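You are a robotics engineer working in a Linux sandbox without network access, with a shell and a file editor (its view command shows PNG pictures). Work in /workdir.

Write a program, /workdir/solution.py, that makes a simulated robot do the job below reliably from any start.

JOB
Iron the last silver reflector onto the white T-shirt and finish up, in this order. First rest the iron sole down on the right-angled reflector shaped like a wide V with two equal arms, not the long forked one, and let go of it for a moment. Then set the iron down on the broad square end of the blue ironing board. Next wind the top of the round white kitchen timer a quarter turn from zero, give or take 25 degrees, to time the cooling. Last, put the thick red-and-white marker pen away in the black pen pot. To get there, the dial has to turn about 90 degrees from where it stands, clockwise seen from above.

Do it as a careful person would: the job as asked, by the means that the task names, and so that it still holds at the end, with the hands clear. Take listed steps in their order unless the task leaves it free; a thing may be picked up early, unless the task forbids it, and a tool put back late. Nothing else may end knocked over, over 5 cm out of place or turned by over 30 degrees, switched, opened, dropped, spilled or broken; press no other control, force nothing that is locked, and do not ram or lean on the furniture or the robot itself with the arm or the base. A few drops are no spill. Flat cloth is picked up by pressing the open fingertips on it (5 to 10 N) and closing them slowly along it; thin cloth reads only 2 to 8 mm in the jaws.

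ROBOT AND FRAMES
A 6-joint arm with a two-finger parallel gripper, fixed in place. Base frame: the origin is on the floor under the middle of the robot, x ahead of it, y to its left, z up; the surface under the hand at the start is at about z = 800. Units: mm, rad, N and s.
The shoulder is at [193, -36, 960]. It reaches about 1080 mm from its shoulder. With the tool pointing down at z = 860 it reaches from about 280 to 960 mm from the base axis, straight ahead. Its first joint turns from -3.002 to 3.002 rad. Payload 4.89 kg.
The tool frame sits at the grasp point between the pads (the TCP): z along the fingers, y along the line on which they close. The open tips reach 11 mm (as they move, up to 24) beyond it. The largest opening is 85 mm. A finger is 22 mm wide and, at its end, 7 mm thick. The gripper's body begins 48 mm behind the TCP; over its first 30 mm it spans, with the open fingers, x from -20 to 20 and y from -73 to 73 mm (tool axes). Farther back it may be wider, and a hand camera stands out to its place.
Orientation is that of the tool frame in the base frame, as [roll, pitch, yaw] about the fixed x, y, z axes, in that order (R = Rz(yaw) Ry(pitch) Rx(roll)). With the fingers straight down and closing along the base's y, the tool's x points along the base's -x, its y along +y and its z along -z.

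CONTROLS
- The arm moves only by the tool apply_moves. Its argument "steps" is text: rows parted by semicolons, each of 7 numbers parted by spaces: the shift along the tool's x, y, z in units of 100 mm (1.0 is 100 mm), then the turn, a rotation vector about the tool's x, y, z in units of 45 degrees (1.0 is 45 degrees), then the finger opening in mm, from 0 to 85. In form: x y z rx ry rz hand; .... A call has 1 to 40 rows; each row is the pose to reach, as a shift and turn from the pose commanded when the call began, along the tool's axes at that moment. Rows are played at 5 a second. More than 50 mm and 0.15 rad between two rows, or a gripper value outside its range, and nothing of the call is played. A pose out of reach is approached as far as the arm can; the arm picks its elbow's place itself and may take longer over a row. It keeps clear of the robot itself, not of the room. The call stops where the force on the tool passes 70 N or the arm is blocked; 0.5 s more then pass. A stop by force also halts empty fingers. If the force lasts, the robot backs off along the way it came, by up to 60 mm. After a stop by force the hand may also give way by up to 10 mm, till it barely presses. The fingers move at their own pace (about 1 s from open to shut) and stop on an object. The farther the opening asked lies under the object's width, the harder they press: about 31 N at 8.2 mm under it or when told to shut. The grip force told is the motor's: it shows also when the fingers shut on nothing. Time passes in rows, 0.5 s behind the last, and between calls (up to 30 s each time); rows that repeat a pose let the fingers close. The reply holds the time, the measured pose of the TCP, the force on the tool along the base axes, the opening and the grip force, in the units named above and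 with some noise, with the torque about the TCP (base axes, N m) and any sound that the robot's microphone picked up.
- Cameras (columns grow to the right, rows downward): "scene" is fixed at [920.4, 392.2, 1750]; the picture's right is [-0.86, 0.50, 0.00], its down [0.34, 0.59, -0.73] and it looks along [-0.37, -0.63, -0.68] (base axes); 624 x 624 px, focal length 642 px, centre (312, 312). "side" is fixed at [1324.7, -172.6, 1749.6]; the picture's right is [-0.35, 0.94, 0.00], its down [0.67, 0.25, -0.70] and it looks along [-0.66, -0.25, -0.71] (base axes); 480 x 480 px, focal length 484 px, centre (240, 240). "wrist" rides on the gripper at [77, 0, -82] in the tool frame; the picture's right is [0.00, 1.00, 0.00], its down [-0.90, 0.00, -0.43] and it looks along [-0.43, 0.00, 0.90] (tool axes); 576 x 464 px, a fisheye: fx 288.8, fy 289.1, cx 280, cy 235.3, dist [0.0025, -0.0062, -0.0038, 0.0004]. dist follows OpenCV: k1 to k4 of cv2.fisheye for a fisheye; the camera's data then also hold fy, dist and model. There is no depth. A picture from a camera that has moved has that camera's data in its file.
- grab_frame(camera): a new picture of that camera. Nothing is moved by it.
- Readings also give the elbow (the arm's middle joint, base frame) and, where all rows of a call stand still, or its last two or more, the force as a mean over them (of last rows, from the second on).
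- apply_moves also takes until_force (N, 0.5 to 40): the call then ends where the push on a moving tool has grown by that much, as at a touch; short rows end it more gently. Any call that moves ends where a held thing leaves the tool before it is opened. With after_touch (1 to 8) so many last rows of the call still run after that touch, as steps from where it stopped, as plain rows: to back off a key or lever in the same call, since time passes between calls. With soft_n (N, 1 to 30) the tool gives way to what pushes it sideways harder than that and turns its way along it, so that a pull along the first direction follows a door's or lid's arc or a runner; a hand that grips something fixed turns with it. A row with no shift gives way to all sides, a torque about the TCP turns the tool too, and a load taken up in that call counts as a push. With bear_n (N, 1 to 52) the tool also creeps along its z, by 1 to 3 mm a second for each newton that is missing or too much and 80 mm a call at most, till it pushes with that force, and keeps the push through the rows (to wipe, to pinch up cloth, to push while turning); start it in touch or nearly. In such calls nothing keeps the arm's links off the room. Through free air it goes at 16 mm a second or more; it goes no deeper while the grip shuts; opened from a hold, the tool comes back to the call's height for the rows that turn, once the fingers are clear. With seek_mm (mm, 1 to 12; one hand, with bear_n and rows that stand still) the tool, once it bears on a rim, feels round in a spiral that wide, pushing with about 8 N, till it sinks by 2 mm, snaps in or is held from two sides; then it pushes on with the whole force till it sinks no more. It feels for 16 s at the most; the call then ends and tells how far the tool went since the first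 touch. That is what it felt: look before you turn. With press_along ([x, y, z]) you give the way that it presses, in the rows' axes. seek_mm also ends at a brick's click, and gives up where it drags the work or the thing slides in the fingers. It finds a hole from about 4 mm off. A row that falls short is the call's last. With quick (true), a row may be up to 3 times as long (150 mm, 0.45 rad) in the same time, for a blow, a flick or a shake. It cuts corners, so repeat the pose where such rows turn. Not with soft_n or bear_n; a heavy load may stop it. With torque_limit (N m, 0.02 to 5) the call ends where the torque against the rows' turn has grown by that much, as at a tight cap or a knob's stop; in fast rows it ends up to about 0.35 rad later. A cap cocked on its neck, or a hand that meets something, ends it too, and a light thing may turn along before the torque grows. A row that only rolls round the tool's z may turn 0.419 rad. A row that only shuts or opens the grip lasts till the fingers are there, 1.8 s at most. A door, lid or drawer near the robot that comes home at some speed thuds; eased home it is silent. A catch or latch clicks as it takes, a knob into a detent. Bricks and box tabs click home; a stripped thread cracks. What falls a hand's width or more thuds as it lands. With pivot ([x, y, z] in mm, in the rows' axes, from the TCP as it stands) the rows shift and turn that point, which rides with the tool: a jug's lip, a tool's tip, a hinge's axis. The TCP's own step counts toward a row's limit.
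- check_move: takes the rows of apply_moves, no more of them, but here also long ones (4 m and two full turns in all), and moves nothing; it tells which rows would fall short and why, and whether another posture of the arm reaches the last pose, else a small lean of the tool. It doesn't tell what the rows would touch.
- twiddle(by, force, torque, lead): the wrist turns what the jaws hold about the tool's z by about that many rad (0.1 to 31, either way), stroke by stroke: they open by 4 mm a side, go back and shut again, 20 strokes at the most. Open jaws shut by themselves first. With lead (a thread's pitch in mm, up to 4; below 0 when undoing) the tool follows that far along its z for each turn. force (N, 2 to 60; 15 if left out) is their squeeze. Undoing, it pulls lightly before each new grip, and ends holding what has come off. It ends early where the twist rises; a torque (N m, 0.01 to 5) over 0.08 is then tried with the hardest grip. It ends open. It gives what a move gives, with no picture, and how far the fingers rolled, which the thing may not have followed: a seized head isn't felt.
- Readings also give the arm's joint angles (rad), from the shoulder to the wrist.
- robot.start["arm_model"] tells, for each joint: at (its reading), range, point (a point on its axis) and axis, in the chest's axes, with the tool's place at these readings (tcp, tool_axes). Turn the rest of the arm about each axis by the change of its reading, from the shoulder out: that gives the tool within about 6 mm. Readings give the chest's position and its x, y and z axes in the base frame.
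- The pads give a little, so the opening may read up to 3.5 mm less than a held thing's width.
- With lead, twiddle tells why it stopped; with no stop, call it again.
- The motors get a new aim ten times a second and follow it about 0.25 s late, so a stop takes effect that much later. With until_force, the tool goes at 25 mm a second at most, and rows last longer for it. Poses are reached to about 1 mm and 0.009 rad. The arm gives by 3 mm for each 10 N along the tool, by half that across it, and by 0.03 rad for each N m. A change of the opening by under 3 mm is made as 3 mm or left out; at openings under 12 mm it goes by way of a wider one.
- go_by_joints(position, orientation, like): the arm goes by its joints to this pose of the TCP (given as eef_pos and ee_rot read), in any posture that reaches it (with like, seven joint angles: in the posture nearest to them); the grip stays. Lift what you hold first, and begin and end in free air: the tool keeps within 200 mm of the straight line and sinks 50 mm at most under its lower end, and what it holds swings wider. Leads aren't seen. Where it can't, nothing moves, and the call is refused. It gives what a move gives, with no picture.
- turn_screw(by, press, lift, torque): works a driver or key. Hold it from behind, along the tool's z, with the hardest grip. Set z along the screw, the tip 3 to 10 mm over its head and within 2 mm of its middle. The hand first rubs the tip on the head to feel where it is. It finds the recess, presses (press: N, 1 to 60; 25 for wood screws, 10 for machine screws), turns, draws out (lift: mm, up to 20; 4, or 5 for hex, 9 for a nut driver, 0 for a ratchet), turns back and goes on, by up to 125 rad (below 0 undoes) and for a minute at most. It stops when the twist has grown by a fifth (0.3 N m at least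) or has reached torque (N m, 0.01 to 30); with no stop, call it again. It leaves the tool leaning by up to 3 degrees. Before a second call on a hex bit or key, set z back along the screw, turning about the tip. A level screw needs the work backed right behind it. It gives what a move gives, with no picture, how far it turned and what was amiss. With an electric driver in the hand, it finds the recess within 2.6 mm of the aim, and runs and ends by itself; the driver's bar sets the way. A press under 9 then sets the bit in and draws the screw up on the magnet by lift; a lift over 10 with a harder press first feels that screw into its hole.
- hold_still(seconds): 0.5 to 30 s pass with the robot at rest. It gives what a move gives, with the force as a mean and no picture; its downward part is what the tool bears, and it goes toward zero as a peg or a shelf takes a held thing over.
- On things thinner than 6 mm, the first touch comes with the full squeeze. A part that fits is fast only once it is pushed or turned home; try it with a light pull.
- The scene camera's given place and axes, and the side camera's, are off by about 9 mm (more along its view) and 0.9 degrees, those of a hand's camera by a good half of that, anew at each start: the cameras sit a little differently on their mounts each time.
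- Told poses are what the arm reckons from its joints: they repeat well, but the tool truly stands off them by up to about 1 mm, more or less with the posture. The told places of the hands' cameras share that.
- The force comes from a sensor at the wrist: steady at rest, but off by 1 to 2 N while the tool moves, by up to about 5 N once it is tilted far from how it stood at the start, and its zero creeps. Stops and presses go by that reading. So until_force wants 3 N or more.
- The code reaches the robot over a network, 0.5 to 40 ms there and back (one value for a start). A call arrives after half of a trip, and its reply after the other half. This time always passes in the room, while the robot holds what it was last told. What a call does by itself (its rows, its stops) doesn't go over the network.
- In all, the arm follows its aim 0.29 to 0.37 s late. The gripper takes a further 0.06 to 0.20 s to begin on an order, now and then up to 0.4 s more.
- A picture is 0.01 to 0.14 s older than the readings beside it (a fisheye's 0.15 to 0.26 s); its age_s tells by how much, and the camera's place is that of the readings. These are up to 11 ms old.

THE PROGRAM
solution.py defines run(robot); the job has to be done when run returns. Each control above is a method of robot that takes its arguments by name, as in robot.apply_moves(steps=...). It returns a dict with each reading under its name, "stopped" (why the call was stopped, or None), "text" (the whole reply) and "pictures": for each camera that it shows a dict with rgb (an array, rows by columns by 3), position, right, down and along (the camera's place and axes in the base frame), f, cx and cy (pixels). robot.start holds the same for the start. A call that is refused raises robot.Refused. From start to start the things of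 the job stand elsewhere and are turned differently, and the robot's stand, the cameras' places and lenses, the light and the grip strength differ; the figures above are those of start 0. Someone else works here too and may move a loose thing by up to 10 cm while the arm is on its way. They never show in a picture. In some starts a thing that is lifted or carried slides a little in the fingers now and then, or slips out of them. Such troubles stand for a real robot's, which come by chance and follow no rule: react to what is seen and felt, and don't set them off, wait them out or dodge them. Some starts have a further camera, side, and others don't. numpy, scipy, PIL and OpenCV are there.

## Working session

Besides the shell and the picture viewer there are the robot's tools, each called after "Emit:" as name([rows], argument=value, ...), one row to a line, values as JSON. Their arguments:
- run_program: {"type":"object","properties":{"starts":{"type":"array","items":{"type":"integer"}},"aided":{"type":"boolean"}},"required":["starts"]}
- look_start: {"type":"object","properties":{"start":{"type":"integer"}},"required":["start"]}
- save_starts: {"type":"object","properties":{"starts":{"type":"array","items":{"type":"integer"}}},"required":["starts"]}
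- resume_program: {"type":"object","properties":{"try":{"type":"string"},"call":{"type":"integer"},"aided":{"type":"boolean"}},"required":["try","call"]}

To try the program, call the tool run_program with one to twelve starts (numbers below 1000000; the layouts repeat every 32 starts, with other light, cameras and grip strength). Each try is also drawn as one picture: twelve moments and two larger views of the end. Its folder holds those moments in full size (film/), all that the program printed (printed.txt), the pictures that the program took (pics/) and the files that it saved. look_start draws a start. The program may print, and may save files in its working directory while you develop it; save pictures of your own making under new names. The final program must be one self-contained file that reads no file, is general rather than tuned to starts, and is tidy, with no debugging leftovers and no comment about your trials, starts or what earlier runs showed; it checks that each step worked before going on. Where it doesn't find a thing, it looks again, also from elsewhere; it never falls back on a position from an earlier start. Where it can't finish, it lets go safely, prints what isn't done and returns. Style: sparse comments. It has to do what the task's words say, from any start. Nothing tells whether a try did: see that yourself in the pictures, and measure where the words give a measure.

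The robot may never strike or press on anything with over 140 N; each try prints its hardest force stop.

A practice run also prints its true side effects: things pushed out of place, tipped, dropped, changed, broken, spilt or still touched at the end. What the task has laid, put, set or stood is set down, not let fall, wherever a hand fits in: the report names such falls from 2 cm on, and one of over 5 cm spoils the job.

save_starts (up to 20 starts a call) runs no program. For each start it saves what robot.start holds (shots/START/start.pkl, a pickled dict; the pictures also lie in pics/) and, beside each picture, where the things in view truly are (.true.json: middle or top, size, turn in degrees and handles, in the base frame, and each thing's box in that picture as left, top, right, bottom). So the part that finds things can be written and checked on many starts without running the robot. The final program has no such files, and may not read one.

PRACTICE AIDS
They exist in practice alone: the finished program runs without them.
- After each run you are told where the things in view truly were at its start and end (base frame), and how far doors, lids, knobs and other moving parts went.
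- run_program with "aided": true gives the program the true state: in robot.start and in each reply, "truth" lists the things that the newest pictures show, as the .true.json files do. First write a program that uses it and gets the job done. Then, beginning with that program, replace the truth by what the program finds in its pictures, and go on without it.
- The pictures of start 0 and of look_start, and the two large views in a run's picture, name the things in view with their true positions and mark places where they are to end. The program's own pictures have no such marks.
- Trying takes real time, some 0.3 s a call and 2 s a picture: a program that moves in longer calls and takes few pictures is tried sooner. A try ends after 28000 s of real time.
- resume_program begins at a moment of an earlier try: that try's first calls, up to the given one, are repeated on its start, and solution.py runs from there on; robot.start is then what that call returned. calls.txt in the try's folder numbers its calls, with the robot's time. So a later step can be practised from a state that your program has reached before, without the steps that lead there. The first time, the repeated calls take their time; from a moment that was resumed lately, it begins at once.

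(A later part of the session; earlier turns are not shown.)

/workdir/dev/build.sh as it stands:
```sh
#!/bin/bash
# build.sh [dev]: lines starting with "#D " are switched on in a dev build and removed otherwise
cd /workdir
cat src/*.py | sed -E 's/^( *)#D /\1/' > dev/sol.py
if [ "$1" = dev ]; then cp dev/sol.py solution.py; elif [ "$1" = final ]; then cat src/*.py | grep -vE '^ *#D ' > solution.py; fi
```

Emit:
run_program(starts=[16,24,27,13], aided=true)

```text
start 16: the program ran to its end; ended at 132 s after 65 calls; force stops 0; side effects: none; picture: runs/019_start16/film.png
truly, at the start (base frame, mm): iron middle [796.0, 468.0, 873.0], turned -104.0 degrees; chevron reflector middle [765.0, -30.0, 803.0], its own corners [[739.0, 8.0, 804.0], [739.0, -68.0, 805.0], [801.0, -30.0, 802.0], [801.0, -30.0, 802.0]], 100% lying open; ironing board square end top [820.0, -270.0, 800.0], turned -90.0 degrees; dial middle [271.0, 295.0, 848.0], turned to 0.0 degrees (shut 0.0, open 355.0); laundry marker middle [334.0, 458.0, 809.0], turned -92.0 degrees; pen pot middle [384.0, 30.0, 849.0], turned -49.0 degrees; iron power slider middle [783.0, 413.0, 928.0], slid to 13.0 (shut 0.0, open 13.0); kitchen timer middle [271.0, 295.0, 817.0], turned 145.0 degrees; drop-shaped reflector middle [779.0, 159.0, 802.0], its own corners [[773.0, 175.0, 802.0], [757.0, 139.0, 802.0], [793.0, 150.0, 802.0], [800.0, 181.0, 802.0]], 100% lying open; wavy reflector middle [806.0, 140.0, 802.0], its own corners [[812.0, 186.0, 802.0], [795.0, 85.0, 802.0], [800.0, 87.0, 802.0], [836.0, 164.0, 802.0]], 100% lying open
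truly, at the end (base frame, mm): iron middle [796.0, 468.0, 873.0], turned -103.0 degrees; chevron reflector middle [765.0, -30.0, 803.0], its own corners [[739.0, 8.0, 804.0], [739.0, -68.0, 805.0], [801.0, -30.0, 802.0], [801.0, -30.0, 802.0]], 100% lying open; ironing board square end top [820.0, -270.0, 800.0], turned -90.0 degrees; dial middle [271.0, 295.0, 848.0], turned to 0.0 degrees (shut 0.0, open 355.0); laundry marker middle [383.0, 32.0, 872.0], turned -161.0 degrees; pen pot middle [384.0, 30.0, 849.0], turned -49.0 degrees; kitchen timer middle [271.0, 295.0, 817.0], turned 145.0 degrees
truly, parts that move: dial turns from 0 (shut) to 355 (open) degrees: 0 at the start, 0 to 0 on the way, 0 at the end; iron power slider slides from 0 (shut) to 13 (open) mm: 13 at the start, 13 to 13 on the way, 13 at the end; iron heat dial turns from 0 (shut) to 270 (open) degrees: 200 at the start, 200 to 200 on the way, 200 at the end

start 24: the program ran to its end; ended at 149 s after 67 calls; force stops 0; side effects: none; picture: runs/019_start24/film.png
truly, at the start (base frame, mm): iron middle [974.0, -98.0, 872.0], turned -136.0 degrees; chevron reflector middle [520.0, -633.0, 803.0], its own corners [[528.0, -587.0, 804.0], [475.0, -641.0, 805.0], [546.0, -659.0, 802.0], [546.0, -659.0, 802.0]], 100% lying open; ironing board square end top [389.0, -841.0, 800.0], turned -135.0 degrees; dial middle [341.0, -328.0, 848.0], turned to 0.0 degrees (shut 0.0, open 355.0); laundry marker middle [636.0, 31.0, 809.0], turned 150.0 degrees; pen pot middle [202.0, -278.0, 849.0], turned 123.0 degrees; kitchen timer middle [341.0, -328.0, 817.0], turned 170.0 degrees
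truly, at the end (base frame, mm): iron middle [974.0, -98.0, 872.0], turned -136.0 degrees; chevron reflector middle [521.0, -633.0, 803.0], its own corners [[528.0, -587.0, 804.0], [475.0, -641.0, 805.0], [546.0, -658.0, 802.0], [546.0, -658.0, 802.0]], 100% lying open; ironing board square end top [389.0, -841.0, 800.0], turned -135.0 degrees; dial middle [341.0, -328.0, 848.0], turned to 0.0 degrees (shut 0.0, open 355.0); laundry marker middle [198.0, -277.0, 872.0], turned 49.0 degrees; pen pot middle [202.0, -278.0, 849.0], turned 123.0 degrees; kitchen timer middle [341.0, -328.0, 817.0], turned 170.0 degrees
truly, parts that move: dial turns from 0 (shut) to 355 (open) degrees: 0 at the start, 0 to 0 on the way, 0 at the end; iron power slider slides from 0 (shut) to 13 (open) mm: 13 at the start, 13 to 13 on the way, 13 at the end; iron heat dial turns from 0 (shut) to 270 (open) degrees: 200 at the start, 200 to 200 on the way, 200 at the end

start 27: the program ran to its end; ended at 130 s after 65 calls; force stops 0; side effects: none; picture: runs/019_start27/film.png
truly, at the start (base frame, mm): iron middle [872.0, 578.0, 872.0], turned -82.0 degrees; chevron reflector middle [765.0, -30.0, 803.0], its own corners [[739.0, 8.0, 804.0], [739.0, -68.0, 805.0], [801.0, -30.0, 802.0], [801.0, -30.0, 802.0]], 100% lying open; ironing board square end top [820.0, -270.0, 800.0], turned -90.0 degrees; dial middle [483.0, 362.0, 848.0], turned to 0.0 degrees (shut 0.0, open 355.0); laundry marker middle [376.0, 170.0, 809.0], turned 129.0 degrees; pen pot middle [417.0, -341.0, 849.0], turned -27.0 degrees; kitchen timer middle [483.0, 362.0, 817.0], turned 128.0 degrees
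truly, at the end (base frame, mm): iron middle [872.0, 578.0, 872.0], turned -82.0 degrees; chevron reflector middle [765.0, -30.0, 803.0], its own corners [[739.0, 8.0, 804.0], [738.0, -68.0, 805.0], [801.0, -30.0, 802.0], [801.0, -30.0, 802.0]], 100% lying open; ironing board square end top [820.0, -270.0, 800.0], turned -90.0 degrees; dial middle [483.0, 362.0, 848.0], turned to 0.0 degrees (shut 0.0, open 355.0); laundry marker middle [417.0, -343.0, 872.0], turned -79.0 degrees; pen pot middle [417.0, -341.0, 849.0], turned -27.0 degrees; pencil middle [470.0, -630.0, 804.0], turned -81.0 degrees; ruler middle [410.0, -650.0, 801.0], turned -94.0 degrees
truly, parts that move: dial turns from 0 (shut) to 355 (open) degrees: 0 at the start, 0 to 0 on the way, 0 at the end; iron power slider slides from 0 (shut) to 13 (open) mm: 13 at the start, 13 to 13 on the way, 13 at the end; iron heat dial turns from 0 (shut) to 270 (open) degrees: 200 at the start, 200 to 200 on the way, 200 at the end; linen spray bottle trigger turns from 0 (shut) to 20 (open) degrees: -0 at the start, -0 to -0 on the way, -0 at the end

start 13: the program ran to its end; ended at 131 s after 65 calls; force stops 0; side effects: none; picture: runs/019_start13/film.png
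truly, at the start (base frame, mm): iron middle [907.0, 376.0, 872.0], turned -146.0 degrees; chevron reflector middle [815.0, -280.0, 803.0], its own corners [[789.0, -242.0, 804.0], [789.0, -318.0, 805.0], [851.0, -280.0, 802.0], [851.0, -280.0, 802.0]], 100% lying open; ironing board square end top [870.0, -520.0, 800.0], turned -90.0 degrees; dial middle [320.0, -214.0, 848.0], turned to 0.0 degrees (shut 0.0, open 355.0); laundry marker middle [465.0, 200.0, 809.0], turned -102.0 degrees; pen pot middle [338.0, -451.0, 849.0], turned -58.0 degrees; kitchen timer middle [320.0, -214.0, 817.0], turned -177.0 degrees
truly, at the end (base frame, mm): iron middle [907.0, 376.0, 872.0], turned -146.0 degrees; chevron reflector middle [816.0, -280.0, 803.0], its own corners [[789.0, -242.0, 804.0], [789.0, -318.0, 805.0], [852.0, -280.0, 802.0], [852.0, -280.0, 802.0]], 100% lying open; ironing board square end top [870.0, -520.0, 800.0], turned -90.0 degrees; dial middle [320.0, -214.0, 848.0], turned to 0.0 degrees (shut 0.0, open 355.0); laundry marker middle [335.0, -454.0, 872.0], turned -107.0 degrees; pen pot middle [338.0, -451.0, 849.0], turned -58.0 degrees; kitchen timer middle [320.0, -214.0, 817.0], turned -177.0 degrees
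truly, parts that move: dial turns from 0 (shut) to 355 (open) degrees: 0 at the start, 0 to 0 on the way, 0 at the end; iron power slider slides from 0 (shut) to 13 (open) mm: 13 at the start, 13 to 13 on the way, 13 at the end; iron heat dial turns from 0 (shut) to 270 (open) degrees: 200 at the start, 200 to 200 on the way, 200 at the end
```

```bash
cd /workdir && for d in runs/019*; do echo == $d; sed -n '/^lay at/,$p' $d/printed.txt | grep -E "^lay|laundry|Trouble|gripped|lifted|All|Error|in pot" | cut -c1-130; done
```

```text
== runs/019_start13
lay at -250 215
in pot 0 151.0
#13 inspect laundry marker 0.72 [ 641. -317.] -104 err [ 1.  -1.2] -0
#14 confirm laundry marker 0.71 [ 642. -315.] -104 err [2.1 1.3] -0
gripped t 104.2 [ 629.2 -366.   824.9] F [-0.54 -1.34  2.07] T [-0.11, 0.08, 0.06] open 20.0 29.4 
lifted t 105.7 [ 629.2 -365.8  865.6] F [ 0.4 -1.3  1.4] T [-0.09, 0.09, 0.07] open 20.0 29.8 
      true laundry marker [336.0, -454.0, 1000.0] -89.0 89 [932.0, 1068.0]
      true laundry marker [335.0, -455.0, 872.0] -98.0 89 [804.0, 939.0]
in pot 292 131.0
All done.
== runs/019_start16
lay at -250 215
in pot 0 130.0
#13 inspect laundry marker 0.69 [599. -62.] -93 err [ 1.7 -2. ] 0
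#14 confirm laundry marker 0.67 [599. -59.] -94 err [2.1 0.7] -1
gripped t 102.3 [ 596.6 -111.8  826.2] F [-0.26  0.14  0.47] T [-0.07, -0.01, -0.03] open 19.9 33.9 
lifted t 103.8 [ 596.3 -111.8  866.6] F [-0.2  0.8  0. ] T [-0.12, 0.01, -0.02] open 19.9 34.1 
      true laundry marker [385.0, 31.0, 999.0] -80.0 89 [931.0, 1067.0]
      true laundry marker [384.0, 31.0, 872.0] -81.0 89 [804.0, 939.0]
in pot 352 124.0
All done.
== runs/019_start24
lay at -250 215
in pot 0 147.0
#13 inspect laundry marker 0.78 [ 461. -532.] 149 err [ 0.3 -0.6] -0
#14 confirm laundry marker 0.75 [ 460. -530.] 149 err [-1.3  0.8] -0
gripped t 119.9 [ 501.9 -556.1  827.5] F [-0.59  0.5   0.09] T [-0.09, 0.1, 0.1] open 16.8 41.6 
lifted t 121.4 [ 502.1 -555.8  866.9] F [-0.6  0.5 -1.5] T [0.0, 0.06, 0.05] open 16.8 42.0 
      true laundry marker [199.0, -275.0, 997.0] 43.0 90 [930.0, 1065.0]
      true laundry marker [198.0, -278.0, 872.0] 46.0 90 [804.0, 939.0]
in pot 219 115.0
All done.
== runs/019_start27
lay at -250 215
in pot 0 140.0
#13 inspect laundry marker 0.80 [560.  29.] 128 err [-2.   1.1] -1
#14 confirm laundry marker 0.80 [560.  29.] 128 err [-1.6  1.2] -1
gripped t 102.9 [593.2 -11.6 826.1] F [-0.39  0.41 -1.07] T [0.19, -0.02, -0.1] open 16.7 43.0 
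lifted t 104.3 [592.1 -11.8 866.3] F [-1.   0.  -2.5] T [0.16, 0.04, -0.08] open 16.7 43.2 
      true laundry marker [419.0, -342.0, 1000.0] -164.0 90 [932.0, 1068.0]
      true laundry marker [418.0, -343.0, 872.0] -158.0 90 [804.0, 939.0]
in pot 183 126.0
All done.
```

```bash
cd /workdir && dev/build.sh final && python -m py_compile solution.py && wc -l solution.py && sed -n 1,420p solution.py
```

```text
1008 solution.py
"""Iron the V reflector on, park the iron, wind the timer and put the marker in its pot. Units: mm, rad, N."""
from collections import namedtuple
from itertools import combinations, islice, product

import cv2
import numpy as np
from scipy.optimize import least_squares, minimize
from scipy.spatial.transform import Rotation

TOP = 800.0
UP = np.array([0.0, 0.0, 1.0])
CAMERA = np.array([77.0, 0.0, -82.0])

Spot = namedtuple("Spot", "score pos yaw")


class Failed(Exception):
    """A step went wrong and may be tried again."""


class Lost(Failed):
    """A thing was not found anywhere."""


def unit(v):
    return np.asarray(v, float) / np.linalg.norm(v)


def wrap(angle):
    return (angle + np.pi) % (2 * np.pi) - np.pi


def heading(angle):
    return np.array([np.cos(angle), np.sin(angle), 0.0])


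def bearing(v):
    return np.arctan2(v[1], v[0])


def spin(axis, angle=1.0):
    return cv2.Rodrigues(np.asarray(axis, float) * angle)[0]


def above(point, height):
    return np.array([point[0], point[1], TOP + height])


def apart(a, b):
    return np.hypot(a[0] - b[0], a[1] - b[1])


def blur(image, sigma):
    return cv2.GaussianBlur(image, (0, 0), sigma)


def by_cost(options):
    return sorted(options, key=lambda option: option[0])


def tip_reach(opening):
    return 24 - 13 * (opening / 85) ** 2


# ---------------------------------------------------------------- cameras

class View:
    """A picture with its camera model."""

    def __init__(self, pic):
        self.rgb = np.asarray(pic["rgb"], np.float32)
        self.told = np.array(pic["position"], float), np.array([pic["right"], pic["down"], pic["along"]], float)
        self.origin, self.axes = self.told
        self.focal = np.array([pic["f"], pic.get("fy", pic["f"])])
        self.centre = np.array([pic["cx"], pic["cy"]]) - 0.5
        self.dist = np.array(pic["dist"]) if pic.get("model") == "fisheye" else None
        self.clear = np.ones(self.rgb.shape[:2], np.float32)
        if self.dist is not None:
            rows, cols = np.indices(self.clear.shape)
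            self.clear[np.hypot(cols - self.centre[0], rows - self.centre[1]) > self.focal[0]] = 0
        grey = self.rgb.mean(axis=2)
        self.light = np.log(grey + 12)
        cloth = np.log(cv2.medianBlur(np.uint8(grey), 75) + 12.0).astype(np.float32)
        self.foil = np.minimum(np.abs(self.light - cloth), 0.12)
        low, high = np.percentile(grey, [95, 99])
        white = np.median(self.rgb[(grey >= low) & (grey <= high)], axis=0) + 1
        r, g, b = np.moveaxis(self.rgb / np.clip(white / white.mean(), 0.85, 1.15), 2, 0)
        self.red = np.clip((r - np.maximum(g, b)) / (r + 25) - 0.15, 0, 0.3)
        self.blue = np.clip((b - r) / (b + 60) - 0.05, 0, 0.08)
        self.pale = np.minimum(np.minimum(g, b) / max(white.mean(), 150), 1)

    def remount(self, error):
        origin, axes = self.told
        self.origin, self.axes = origin + error[:3] @ axes, spin(error[3:]) @ axes

    def hide_gripper(self, pos, rot, opening):
        half, tip = opening / 2, tip_reach(opening)
        pad = [(13, half - 2, tip + 3), (13, half + 13, tip + 3), (13, half - 2, tip - 42), (16, half + 24, tip - 36)]
        links = [(22, half, tip - 34), (22, half + 36, tip - 38), (22, 2, -72), (22, 78, -80)]
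        body = [(22, 0, -58), (22, 45, -58), (38, 0, -74), (38, 45, -74), (0, 0, -90), (0, 45, -90)]
        for part, side in product((pad, links, body), (1, -1)):
            corners = np.vstack([np.array(part) * (front, side, 1) for front in (1, -1)])
            hull = cv2.convexHull(self.pixel(pos + corners @ rot.T).astype(np.int32))
            cv2.fillConvexPoly(self.clear, hull, 0)
            cv2.polylines(self.clear, [hull], True, 0, 10)

    def bend(self, angle):
        return 1 + sum(k * angle ** (2 * i + 2) for i, k in enumerate(self.dist))

    def pixel(self, points):
        c = (np.asarray(points, float) - self.origin) @ self.axes.T
        if self.dist is None:
            flat = c[..., :2] / np.maximum(c[..., 2:], 1)
        else:
            r = np.maximum(np.linalg.norm(c[..., :2], axis=-1, keepdims=True), 1e-9)
            angle = np.arctan2(r, c[..., 2:])
            flat = c[..., :2] / r * angle * self.bend(np.minimum(angle, 1.4))
        return flat * self.focal + self.centre

    def drop(self, pixels, z):
        """Where the rays through these pixels meet the level z."""
        flat = (np.asarray(pixels, float) - self.centre) / self.focal
        r = np.maximum(np.linalg.norm(flat, axis=-1, keepdims=True), 1e-9)
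        angle = np.arctan(r)
        if self.dist is not None:
            for _ in range(4):
                angle = r / self.bend(angle)
        ray = np.concatenate([flat / r * np.sin(angle), np.cos(angle)], axis=-1) @ self.axes
        return self.origin + ray * (z - self.origin[2]) / np.minimum(ray[..., 2:], -1e-3)

    def sample(self, points, *layers):
        px = self.pixel(points).astype(np.float32)
        return [cv2.remap(getattr(self, name), px[..., 0], px[..., 1], cv2.INTER_LINEAR) for name in layers]


def level_grid(centre, reach, cell):
    steps = np.arange(-round(reach / cell), round(reach / cell) + 1) * cell
    x, y = np.meshgrid(steps, steps)
    return np.dstack([x, y, np.zeros_like(x)]) + centre


def mount_error(views, centre):
    """The shift and turn of the hand camera on its mount that make its pictures of the work top agree."""
    cell, half, slack = 2.0, 11, 11
    grid = level_grid(above(centre, 1), 700, cell)
    maps = []
    for view in views:
        light, clear = view.sample(grid, "light", "clear")
        clear[np.linalg.norm(grid - view.origin, axis=2) > 700] = 0
        maps.append((view, blur(light, 0.8) - blur(light, 5),
                     cv2.erode(np.uint8(clear > 0.99), np.ones((31, 31)), borderValue=0)))
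    pairs = []
    for (a, map_a, clear_a), (b, map_b, clear_b) in combinations(maps, 2):
        corners = cv2.goodFeaturesToTrack(np.tanh(8 * map_a), 150, 0.02, 12, mask=clear_a & clear_b, blockSize=11)
        matches = []
        for x, y in [] if corners is None else corners[:, 0]:
            patch = cv2.getRectSubPix(map_a, (2 * half + 1,) * 2, (x, y))
            window = cv2.getRectSubPix(map_b, (2 * (half + slack) + 1,) * 2, (x, y))
            score = cv2.resize(cv2.matchTemplate(window, patch, cv2.TM_CCOEFF_NORMED), None, fx=9, fy=9,
                               interpolation=cv2.INTER_LANCZOS4)
            _, best, _, at = cv2.minMaxLoc(score)
            if best > 0.65:
                here = grid[int(y), int(x)]
                matches.append((here, here + np.append((np.array(at) - 4) / 9 - slack, 0) * cell))
        if matches:
            pairs.append((a, a.pixel([m[0] for m in matches]), b, b.pixel([m[1] for m in matches])))
    spread = np.array([3, 3, 3, 0.006, 0.006, 0.006])

    def misfit(x):
        for view in views:
            view.remount(x * spread)
        gaps = [(a.drop(pa, TOP + 1) - b.drop(pb, TOP + 1))[:, :2].ravel() for a, pa, b, pb in pairs]
        return np.concatenate(gaps + [x])

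    x = np.zeros(6)
    for scale in (5, 1):
        x = least_squares(misfit, x, loss="cauchy", f_scale=scale).x
    return x * spread


# ---------------------------------------------------------------- finding things

FLAT = {"light": 0.08, "pale": 0.05, "red": 0.008, "blue": 0.01, "foil": 0.01}  # contrast that counts as none


def peaks(field, grid, radius, count, floor):
    tops = (field >= cv2.dilate(field, np.ones((2 * radius + 1,) * 2))) & (field > floor)
    order = np.argsort(-field[tops])[:count]
    return [Spot(score, pos, 0.0) for score, pos in zip(field[tops][order], grid[tops][order])]


def paint(*areas):
    """The value of the first area that holds each point; NaN where it does not matter."""
    return np.select([area for area, _ in areas], [value for _, value in areas], np.nan)


class Pattern:
    """How a thing looks from above at one height. Blobs of the cue layer tell where to try it."""

    def __init__(self, name, height, size, cell, looks, cue, blob, anchor, sure, turns=60, needed=0.8):
        self.name, self.height, self.size, self.sure = name, height, size, sure
        self.cue, self.blob, self.anchor, self.turns, self.needed = cue, blob, anchor, turns, needed
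        x, y, _ = spin(UP, 0.3) @ level_grid(np.zeros(3), size, cell).reshape(-1, 3).T
        layers = looks(x, np.abs(y))
        used = np.isfinite(np.vstack(list(layers.values()))).any(axis=0)
        self.x, self.y = x[used], y[used]
        self.layers = {layer: np.atleast_2d(variants)[:, None, used] for layer, variants in layers.items()}

    def likeness(self, views, poses):
        x, y, yaw = np.atleast_2d(poses).T[..., None]
        c, s = np.cos(yaw), np.sin(yaw)
        points = np.dstack(np.broadcast_arrays(x + c * self.x - s * self.y, y + s * self.x + c * self.y,
                                               TOP + self.height))
        sums, cover = dict.fromkeys(self.layers, 0), 0
        for view in views:
            clear, *seen = view.sample(points, "clear", *self.layers)
            cover = cover + clear.mean(axis=1)
            for got, (layer, want) in zip(seen, self.layers.items()):
                weight = clear * np.isfinite(want) + 1e-9
                a, b = (v - np.average(v + 0 * weight, 2, weight)[..., None] for v in (got, np.nan_to_num(want)))
                sums[layer] += np.array([(weight * v).sum(axis=2) for v in (a * b, a * a + FLAT[layer] ** 2, b * b)])
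        match = sum((ab / np.sqrt(aa * bb + 1e-9)).max(axis=0) for ab, aa, bb in sums.values()) / len(sums)
        return match * np.minimum(cover / self.needed, 1)

    def refine(self, views, spot):
        start = np.array([spot.pos[0], spot.pos[1], spot.yaw])
        scale = np.array([1, 1, 1 / self.size])
        simplex = np.vstack([np.zeros(3), np.eye(3) * max(2, self.blob / 3)])
        best = minimize(lambda d: -self.likeness(views, start + d * scale)[0], np.zeros(3), method="Nelder-Mead",
                        options={"initial_simplex": simplex, "xatol": 0.2, "fatol": 1e-3, "maxfev": 120})
        pose = start + best.x * scale
        return Spot(-best.fun, above(pose, self.height), wrap(pose[2]))

    def search(self, views, centre, reach):
        """Likely places within reach of centre, the best first."""
        cell = max(2, self.blob / 5)
        sigma = self.blob / cell
        grid = level_grid(above(centre, self.height), reach + abs(self.anchor), cell)
        yaws = np.arange(self.turns) * 2 * np.pi / self.turns
        tried = []
        for view in views:
            cue, clear = view.sample(grid, self.cue, "clear")
            field = (blur(cue * clear, sigma) - blur(cue * clear, 1.6 * sigma)) * clear
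            for seed in peaks(field, grid, int(sigma) + 1, 10, 1e-3):
                poses = np.column_stack([seed.pos[0] - self.anchor * np.cos(yaws),
                                         seed.pos[1] - self.anchor * np.sin(yaws), yaws])
                scores = self.likeness(views, poses)
                for k in np.flatnonzero(scores >= np.maximum(np.roll(scores, 1), np.roll(scores, -1))):
                    tried.append(Spot(scores[k], poses[k], yaws[k]))
        return best_first([self.refine(views, spot) for spot in best_first(tried, 8)[:4]])


def best_first(spots, gap=40):
    kept = []
    for spot in sorted(spots, key=lambda s: -s.score):
        if all(apart(spot.pos, other.pos) > gap for other in kept):
            kept.append(spot)
    return kept


def best(spots):
    return max(spots, key=lambda spot: spot.score, default=Spot(0.0, np.zeros(3), 0.0))


def board_half_width(x):
    return np.interp(x, (-1250, -1200, -1100, -720, 105, 135, 148), (0, 48, 85, 183, 183, 140, 60), -1, -1)


def board_looks(x, y):
    on, around, middle = y < board_half_width(x), (y < 240) & (np.abs(x + 390) < 860), np.abs(x + 390)
    return {"blue": paint((middle < 300, np.nan), (on, 1), (around, 0)),
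            "pale": paint((on & (middle < 180), 1), (middle < 320, np.nan), (around & (middle < 450), 0))}


def chevron_looks(x, y):
    along, across = 0.75 * y + 0.66 * (34 - x), 0.75 * (34 - x) - 0.66 * y
    beyond = np.maximum(np.abs(across - 11) - 11, along - 70)
    return {"foil": paint((beyond < 0, 1), (beyond < 16, 0))}


def iron_looks(x, y):
    top = y < np.interp(x, (-80, -62, -61, 22, 23, 70, 77), (20, 21, 15, 15, 22, 18, 8), 0, 0)
    strip = y < np.interp(x, (-74, -55, -20, 32), (3, 9, 12, 12), 0, 0)
    changing = (np.hypot(x - 25.5, y) < 7) | ((y < 12.5) & (x > 31) & (x < 71))
    lamp = np.hypot(x - 4.7, y)
    return {"light": paint((changing, np.nan), (lamp < 5.8, 0.8), (strip, 0), (top, 1)),
            "red": paint((changing, np.nan), (lamp < 5, 1), (top, 0))}


def marker_looks(x, y):
    body, around = (y < 9) & (np.abs(x) < 69), (y < 22) & (np.abs(x) < 82)
    barrel = body & (x > -61) & (x < 20)
    table_or_shirt = np.array([[0], [1]])
    return {"pale": paint((barrel, 1), (body, 0), (around, table_or_shirt)),
            "red": paint((barrel, 0), (body, 1), (around, 0))}


def timer_looks(x, y):
    r = np.hypot(x, y)
    return {"light": paint((r < 31.5, 1), (r < 44, 0))}


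class Pot:
    """The wire pot shows as two rings, one above the other, round a dark floor; its shadow has only the lower."""

    name, height, radius, sure = "pen pot", 98, 39, 0.27

    def search(self, views, centre, reach):
        cell = 1.5
        x, y, _ = np.moveaxis(level_grid(np.zeros(3), 48, cell), 2, 0)
        ring = np.exp(-0.5 * ((np.hypot(x, y) - self.radius) / 2) ** 2)
        ring, twice, field = ring / ring.sum(), 2 * np.arctan2(y, x), 1
        for height in (5, self.height - 2):
            grid = level_grid(above(centre, height), reach + 48, cell)
            votes = cover = 0
            for view in views:
                light, pale, clear = view.sample(grid, "light", "pale", "clear")
                clear *= np.clip((800 - np.linalg.norm(grid - view.origin, axis=2)) / 300, 0, 1)
                dark = np.minimum(1.25 - blur(np.float32(pale > 0.6), 16), 1)
                gy, gx = np.gradient(blur(light, 0.8))
                weight = clear / (gx * gx + gy * gy + 0.025 ** 2)
                votes = votes + dark * (cv2.filter2D((gx * gx - gy * gy) * weight, -1, ring * np.cos(twice))
                                        + cv2.filter2D(2 * gx * gy * weight, -1, ring * np.sin(twice)))
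                cover = cover + cv2.filter2D(clear, -1, ring)
            field = field * np.sqrt(np.maximum(votes / (cover + 0.3), 0))
        return peaks(field, grid, 20, 4, 0.01)


BOARD = Pattern("ironing board", 0, 1300, 16, board_looks, "pale", blob=130, anchor=-390, sure=0.6, needed=0.4)
CHEVRON = Pattern("V reflector", 3, 80, 2.5, chevron_looks, "foil", blob=22, anchor=8, sure=0.74, turns=36)
IRON = Pattern("iron", 126, 82, 1.5, iron_looks, "red", blob=3.5, anchor=4.7, sure=0.58)
MARKER = Pattern("marker", 10, 84, 2, marker_looks, "red", blob=11, anchor=44, sure=0.66)
TIMER = Pattern("timer", 46, 45, 1.5, timer_looks, "pale", blob=20, anchor=0, sure=0.8, turns=1)
POT = Pot()



# ---------------------------------------------------------------- moving

def hand_down(yaw, pitch=0.0, roll=0.0):
    """Tool axes with the camera side toward yaw; pitch swings the fingers toward that side."""
    x, y = heading(yaw), heading(yaw - np.pi / 2)
    return spin(x, roll) @ spin(y, pitch) @ np.column_stack([x, y, -UP])


def paced(path, step, turn):
    """Poses along path(0..1), eased at both ends, at most step and turn apart."""
    count = 1
    while True:
        t = np.linspace(0, 1, count + 1)
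        poses = [path(s) for s in (t + t * t * (3 - 2 * t)) / 2]
        excess = max(max(np.linalg.norm(b[0] - a[0]) / step, np.linalg.norm(b[1] - a[1]) / 2 ** 0.5 / turn)
                     for a, b in zip(poses, poses[1:]))
        if excess <= 1:
            return poses[1:]
        count = int(count * excess) + 1


def straight(start, end, step=40, turn=0.12):
    twist = Rotation.from_matrix(end[1] @ start[1].T).as_rotvec()
    return paced(lambda s: (start[0] + s * (end[0] - start[0]), spin(twist, s) @ start[1]), step, turn)


class Arm:
    """Kinematics of the arm with its elbow up."""

    def __init__(self, start):
        model = start["arm_model"]
        point, axis = np.array(model["point"]), np.array(model["axis"])
        self.root = start["chest position"] + point[0]
        self.upper = np.linalg.norm(np.cross(point[3] - point[1], axis[1]))
        self.fore = np.linalg.norm(np.cross(point[4] - point[3], axis[1]))
        self.offset = (point[6] - point[0]) @ axis[1]
        self.wrist = (point[5] - point[6]) @ axis[5]
        self.tool = (model["tcp"] - point[5]) @ axis[6]
        self.low, self.high = (np.delete(model["range"], 2, axis=0) + (0.04, -0.04)).T
        self.low[0] = -1.9  # the mast stands behind the shoulder
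        self.low[2], self.high[2] = 0.2, 2.7

    def joints(self, pos, rot):
        c = pos - self.tool * rot[:, 2] - self.root
        radius = np.hypot(c[0], c[1])
        if radius < self.offset + 30:
            return None
        q1 = bearing(c) - np.arcsin(self.offset / radius)
        ahead, left = heading(q1), heading(q1 + np.pi / 2)
        q5 = np.arccos(np.clip(rot[:, 2] @ left, -1, 1))
        if np.sin(q5) < 0.3:
            return None
        w = (UP * (rot[:, 2] @ ahead) - ahead * rot[2, 2]) / np.sin(q5)
        c -= self.wrist * w
        cosine = ((c @ ahead) ** 2 + c[2] ** 2 - self.upper ** 2 - self.fore ** 2) / (2 * self.upper * self.fore)
        q3 = np.arccos(np.clip(cosine, -1, 1))
        q2 = np.arctan2(c @ ahead, c[2]) - np.arctan2(self.fore * np.sin(q3), self.upper + self.fore * cosine)
        q = np.array([q1, q2, q3, q2 + q3 + np.arctan2(w[2], w @ ahead), q5, np.arctan2(w @ rot[:, 1], -w @ rot[:, 0])])
        return q if np.all((q > self.low) & (q < self.high)) else None

    def reaches(self, *poses):
        """Whether the arm can follow these poses without having to unwind its wrist."""
        last = None
        for pose in poses:
            q = self.joints(*pose)
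            if q is None or (last is not None and np.abs(q - last).max() > 2):
                return False
            last = q
        return True

    def chain(self, q):
        ahead, left = heading(q[0]), heading(q[0] + np.pi / 2)
        tilts = np.cumsum([q[1], q[2], np.pi / 2 - q[3], np.pi / 2])[:, None]
        upper, fore, w, down = ahead * np.sin(tilts) + UP * np.cos(tilts)
        z, side = left * np.cos(q[4]) + down * np.sin(q[4]), left * np.sin(q[4]) - down * np.cos(q[4])
        c, s = np.cos(q[5]), np.sin(q[5])
        links = [self.upper * upper, self.fore * fore, self.offset * left, self.wrist * w, self.tool * z]
        return self.root + np.cumsum(links, axis=0), np.column_stack([side * s - w * c, side * c + w * s, z])

    def pose(self, q):
        points, rot = self.chain(q)
        return points[-1], rot
```

```bash
cd /workdir && sed -n 420,730p solution.py
```

```text
    def swing(self, start, end, step):
        a, b = self.joints(*start), self.joints(*end)
        return paced(lambda s: self.pose(a + s * (b - a)), step, 0.125)

    def clearance(self, q, opening, obstacles, load=()):
        """The least gap from hand and wrist to upright cylinders (place, radius, height) on the work top."""
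        points, rot = self.chain(q)
        half = opening / 2
        finger = np.array([(0, half + 4, 5, 13), (0, half + 10, -25, 15), (0, 0.6 * half + 30, -55, 22)])
        body = [(0, 0, -95, 42), (0, 0, -160, 45), (77, 0, -95, 30)]
        balls = np.vstack([finger, finger * (1, -1, 1, 1), body, *load])
        centres = np.vstack([points[-1] + balls[:, :3] @ rot.T, points[:-1]])
        radii = np.append(balls[:, 3], [62] * 4)
        gaps = [(centres[:, 2] - TOP - radii)[6:]]
        for place, radius, height in obstacles:
            beside, over = apart(centres.T, place) - radius, centres[:, 2] - TOP - height
            gaps.append(np.hypot(np.maximum(beside, 0), np.maximum(over, 0)) - radii)
        return np.concatenate(gaps).min()

    def raised(self, pos, rot, height):
        """The pose lifted to this height, drawn in as far as the reach asks."""
        inward = bearing(self.root - pos)
        for pull, angle in product((0, 20, 40, 70, 100, 140, 190), np.radians([0, 180, 90, -90])):
            lifted = above(pos, max(height, pos[2] - TOP)) + pull * heading(inward + angle)
            if self.reaches((lifted, rot)):
                return lifted, rot
        return None


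class Hand:
    def __init__(self, robot):
        self.robot, self.arm = robot, Arm(robot.start)
        self.width, self.load = 85, []
        self.mount = np.zeros(6)
        self.note(robot.start)

    def note(self, reply):
        self.pos = np.array(reply["eef_pos"], float)
        self.rot = Rotation.from_euler("xyz", reply["ee_rot"]).as_matrix()
        self.q = np.delete(reply["joint angles"], 2)
        self.force = np.array(reply.get("mean force", reply["contact_force"]), float)
        self.opening, self.squeeze = reply["opening"], reply["gripper_force"]

    def rows(self, poses):
        rows, last = [], np.zeros(3)
        for pos, rot in poses:
            turn = Rotation.from_matrix(self.rot.T @ rot).as_rotvec()
            if np.linalg.norm(turn - last) > np.pi:
                turn -= 2 * np.pi * unit(turn)
            last = turn
            rows.append((*(pos - self.pos) @ self.rot / 100, *turn / (np.pi / 4), self.width))
        return "; ".join(" ".join(f"{x:.5f}" for x in row) for row in rows)

    def allows(self, poses):
        """Whether the arm stays clear of the robot's own body."""
        stride = len(poses) // 40 + 1
        verdict = self.robot.check_move(steps=self.rows(poses[::-stride][::-1]))["text"]
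        return "would meet" not in verdict

    def play(self, poses, **options):
        """Runs through the poses; False if the move was stopped."""
        for first in range(0, len(poses), 40):
            reply = self.robot.apply_moves(steps=self.rows(poses[first:first + 40]), **options)
            self.note(reply)
            if reply["stopped"]:
                return False
        return True

    def move(self, poses, rest=0):
        before = self.force
        through = self.play(poses + poses[-1:] * rest)
        if not through or np.linalg.norm(self.pos - poses[-1][0]) > 12 + 0.3 * np.linalg.norm(self.force - before):
            raise Failed("a move was cut short")

    def line(self, pos, rot=None, step=40, turn=0.12, rest=0):
        self.move(straight((self.pos, self.rot), (pos, self.rot if rot is None else rot), step, turn), rest)

    def feel(self, pos, force, step=3):
        """Moves toward pos until it touches something; True if it did."""
        count = int(np.linalg.norm(pos - self.pos) / step) + 2
        return not self.play([(p, self.rot) for p in np.linspace(self.pos, pos, count)[1:]], until_force=force)

    def jaws(self, width):
        self.width = width
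        self.play([(self.pos, self.rot)] * 3)

    def route(self, pos, rot, obstacles):
        """Up, across and down again, no higher than needed to pass over everything. A load goes straight if it can."""
        arm, obstacles = self.arm, obstacles + [(pos, np.inf, 90)]
        for cross, height in product([straight, arm.swing] if self.load else [arm.swing], range(140, 420, 30)):
            start, end = arm.raised(self.pos, self.rot, height), arm.raised(pos, rot, height)
            if not (start and end):
                continue
            across = cross(start, end, 25 if self.load else 42)
            gaps = (arm.clearance(arm.joints(*pose), self.width, obstacles, self.load) for pose in [start] + across)
            if arm.reaches(start, *across) and all(gap > 15 for gap in gaps):
                return straight((self.pos, self.rot), start) + across + straight(end, (pos, rot), 25)
        return None

    def view(self):
        view = View(self.robot.grab_frame(camera="wrist")["pictures"]["wrist"])
        view.remount(self.mount)
        view.hide_gripper(self.pos, self.rot, self.opening)
        return view


# ---------------------------------------------------------------- the job

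BULK = {IRON: (115, 150), TIMER: (33, 62), POT: (42, 100)}
ALONG_BOARD = {IRON: (-900, -650), CHEVRON: (-270, -500)}  # the board's bare nose; the shirt
IRON_WEIGHT = 12
WINDING = np.radians(100)  # the dial runs back while the marker is put away
MARKER_LENGTH = 135

Plan = namedtuple("Plan", "cost poses")


class Job:
    def __init__(self, robot):
        self.robot = robot
        self.hand = Hand(robot)
        self.arm = self.hand.arm
        self.board, self.views = None, []
        self.known, self.seen = {}, set()
        self.held = self.marker_grasp = self.rested = None
        self.bad_grasps = []
        self.wound = 0.0

    def obstacles(self, but=None):
        found = [(self.known[thing].pos, *BULK[thing]) for thing in BULK if thing in self.known and thing is not but]
        if self.marker_grasp and not self.held:
            found.append((self.known[POT].pos, 55, 140))
        return found

    def near_side(self):
        return np.sign((self.arm.root - self.board.pos) @ heading(self.board.yaw + np.pi / 2))

    def on_board(self, x, y):
        """From the middle of the square end: x away from the board's nose, y toward the robot."""
        return self.board.pos + spin(UP, self.board.yaw) @ (x, y * self.near_side(), 0)

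    def begin(self, plans, what):
        """Goes to the first pose of the first plan that the arm can follow, and returns its poses."""
        for plan in islice(plans, 60):
            route = self.hand.route(*plan.poses[0], self.obstacles())
            if route and self.hand.allows(route + plan.poses):
                self.hand.move(route, rest=2)
                return plan.poses
        raise Failed(f"the arm cannot reach {what}")

    def check_grip(self):
        if self.hand.opening < 13:
            raise Failed(f"the {self.held.name} slipped out")

    def let_go(self):
        hand = self.hand
        if self.held:
            self.known[self.held] = Spot(0, hand.pos, 0)
        self.held, hand.load = None, []
        hand.jaws(np.clip(hand.opening + 18, 45, 85))
        hand.play(straight((hand.pos, hand.rot), (hand.pos - 70 * hand.rot[:, 2], hand.rot), step=15))
        hand.width = 85

    def recover(self):
        """Frees the hand after a mishap, setting down whatever it still holds."""
        hand = self.hand
        if self.held is MARKER and hand.opening > 13:
            pos, rot = self.marker_grasp
            if hand.play(hand.route(pos + 30 * UP, rot, self.obstacles()) or []):
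                hand.feel(above(hand.pos, 20), 5)
        elif self.held is IRON and hand.opening > 13:
            self.lower_iron()
        if self.held or hand.width < 85 or hand.pos[2] < TOP + 70:
            self.let_go()
        if IRON in self.known:
            self.known[IRON] = self.known[IRON]._replace(score=0)

    def attempt(self, step, tries=8):
        for left in reversed(range(tries)):
            try:
                return step()
            except (Failed, self.robot.Refused) as trouble:
                print(f"Trouble: {trouble}.")
                self.recover()
                if isinstance(trouble, Lost) or not left:
                    raise

    # ---- looking

    def viewpoints(self, target, distance, way, turns):
        inward = bearing(self.arm.root - target)
        for extra in (0, 60, 120, 200):
            plans = []
            for turn, pitch, roll in product(turns, np.linspace(-0.45, 0.9, 10), (-0.4, -0.2, 0, 0.2, 0.4)):
                rot = hand_down(inward + turn, pitch, roll)
                sight = rot @ unit((-0.3, 0, 0.95))
                pos = target - (distance + extra) * sight - rot @ CAMERA
                q = self.arm.joints(pos, rot)
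                if q is not None and q[2] < 2.55 and pos[2] > TOP + 130:
                    cost = 6 * (1 - sight @ way) + 0.3 * roll ** 2 + 0.1 * np.abs(q - self.hand.q).max()
                    plans.append((cost, q, (pos, rot)))
            clear = (Plan(cost, [pose]) for cost, q, pose in by_cost(plans)
                     if self.arm.clearance(q, self.hand.width, self.obstacles(), self.hand.load) > 25)
            yield from islice(clear, 0, 45, 3)

    def look_at(self, target, distance=270, aslant=(0, 0, 0), turns=np.radians(range(0, 360, 30))):
        """A picture of target from overhead, or aslant, as nearly as the arm allows."""
        self.begin(self.viewpoints(target, distance, unit(aslant - UP), turns), "a place to look from")
        return self.hand.view()

    def room_views(self):
        cameras = [camera for camera in self.robot.start["pictures"] if camera != "wrist"]
        return [View(self.robot.grab_frame(camera=camera)["pictures"][camera]) for camera in cameras]

    def find_board(self):
        views = self.room_views()
        for angle in (-0.6, 0, -1.2, 0.6, 1.2):
            self.board = best(BOARD.search(views, self.arm.root + (450, 0, 0), 1000))
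            if self.board.score > BOARD.sure:
                return
            views.append(self.look_at(above(self.arm.root + 650 * heading(angle), 0), 480))
        raise Lost("the ironing board was not found")

    def survey(self, turn=0.7):
        """Pictures of the table and the board from all along them."""
        places = ((-30, 380), (-200, 120), (-450, 380), (-750, 330), (-800, 60))
        return [self.look_at(self.on_board(x, y), 420, turns=[-turn * (-1) ** k])
                for k, (x, y) in enumerate(places)]

    def look_round(self):
        self.find_board()
        self.views = self.survey()
        middle = self.on_board(-400, 0)
        self.hand.mount = mount_error(self.views, (2 * middle + self.arm.root) / 3)
        for view in self.views:
            view.remount(self.hand.mount)
        self.board = best(BOARD.search(self.views, middle, 300) + [BOARD.refine(self.views, self.board)])
        for thing in BULK:
            hint = best(self.hints(thing))
            if hint.score > 0.8 * thing.sure:
                self.known[thing] = hint

    def hints(self, thing):
        groups = [self.views] + ([] if thing is POT else [[view] for view in self.views])
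        spots = [spot for group in groups for spot in thing.search(group, self.on_board(-450, 0), 800)]
        if thing in ALONG_BOARD:
            spots = [s for s in spots if abs((s.pos - self.board.pos) @ heading(self.board.yaw + np.pi / 2)) < 200]
        return [spot for spot in best_first(spots, 80) if 200 < apart(spot.pos, self.arm.root) < 1150]

    def inspect(self, thing, place):
        """A close look at a place, and others from aside as long as the thing is in doubt."""
        for slant, angle in ((0, 0), (0.1, 0), (0.3, 1.4), (0.3, -1.4)):
            aslant = slant * heading(bearing(place - self.arm.root) + angle)
            spot = best(thing.search([self.look_at(above(place, thing.height), aslant=aslant)], place, 190))
            unmoved = thing in self.seen and apart(spot.pos, self.known[thing].pos) < 8
            if spot.score > (0.8 if unmoved else 1) * thing.sure and apart(spot.pos, place) < 60:
                return spot
            if spot.score < 0.6 * thing.sure:
                break
            if spot.score > 0.85 * thing.sure:
                place = spot.pos
        return None

    def places_to_try(self, thing):
        if thing in self.known:
            yield self.known[thing].pos
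        if thing not in self.seen:
            yield from (hint.pos for hint in self.hints(thing)[:1] if hint.score > 0.9 * thing.sure)
        yield from (self.on_board(x, 0) for x in ALONG_BOARD.get(thing, ()))
        for turn in (-0.7, 1.5):
            self.views = self.survey(turn) + self.room_views()
            yield from (hint.pos for hint in self.hints(thing)[:3])

    def locate(self, thing):
        """Where a close look finds the thing now."""
        for place in self.places_to_try(thing):
            spot = self.inspect(thing, place)
            if spot:
                self.known[thing] = spot
                self.seen.add(thing)
                return spot
        raise Lost(f"the {thing.name} was not found")

    def confirm(self, thing):
        """A last look just before the hand closes in; returns the small correction to the thing's place."""
        view, last = self.hand.view(), self.known[thing]
        spot = best(thing.search([view], last.pos, 130) + [thing.refine([view], last)])
        turned = thing is not TIMER and abs(wrap(spot.yaw - last.yaw)) > 0.08
        if spot.score < 0.8 * thing.sure or apart(spot.pos, last.pos) > 10 or turned:
            raise Failed(f"the {thing.name} is no longer where it was")
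        return spot.pos - last.pos

    # ---- the iron

    def iron_plans(self, goal, facing, leeway):
        """Grasps of the handle, the least slanted first, with ways to goal that do not wrap the cord round."""
        iron = self.known[IRON]
        handle = above(iron.pos - 22 * heading(iron.yaw), 111)
        lifted = handle + 42 * UP + 15 * heading(bearing(self.arm.root - handle))
        inward = heading(bearing(self.arm.root - goal))
        # The cord hangs over the far edge; it arches over the handle of an iron that points that way.
        free = self.board.yaw + 1.15 * self.near_side()
        askew = wrap(iron.yaw - free)
        options = []
        for back, pitch, roll in product((0, 1), range(-15, 41, 5), range(-30, 31, 3)):
            rot = hand_down(iron.yaw + back * np.pi, *np.radians([pitch, roll]))
            grasp = [(handle - 70 * rot[:, 2], rot), (handle, rot), (lifted, rot)]
            if (back or pitch <= 25) and self.arm.reaches(*grasp):
                risk = abs(roll) / 6 + (roll / 12) ** 2 + (pitch / (22 if back and pitch > 0 else 14)) ** 2
                risk += 2 * (abs(askew) > 1.85 and rot[:, 2] @ heading(iron.yaw) < 0.2)
```

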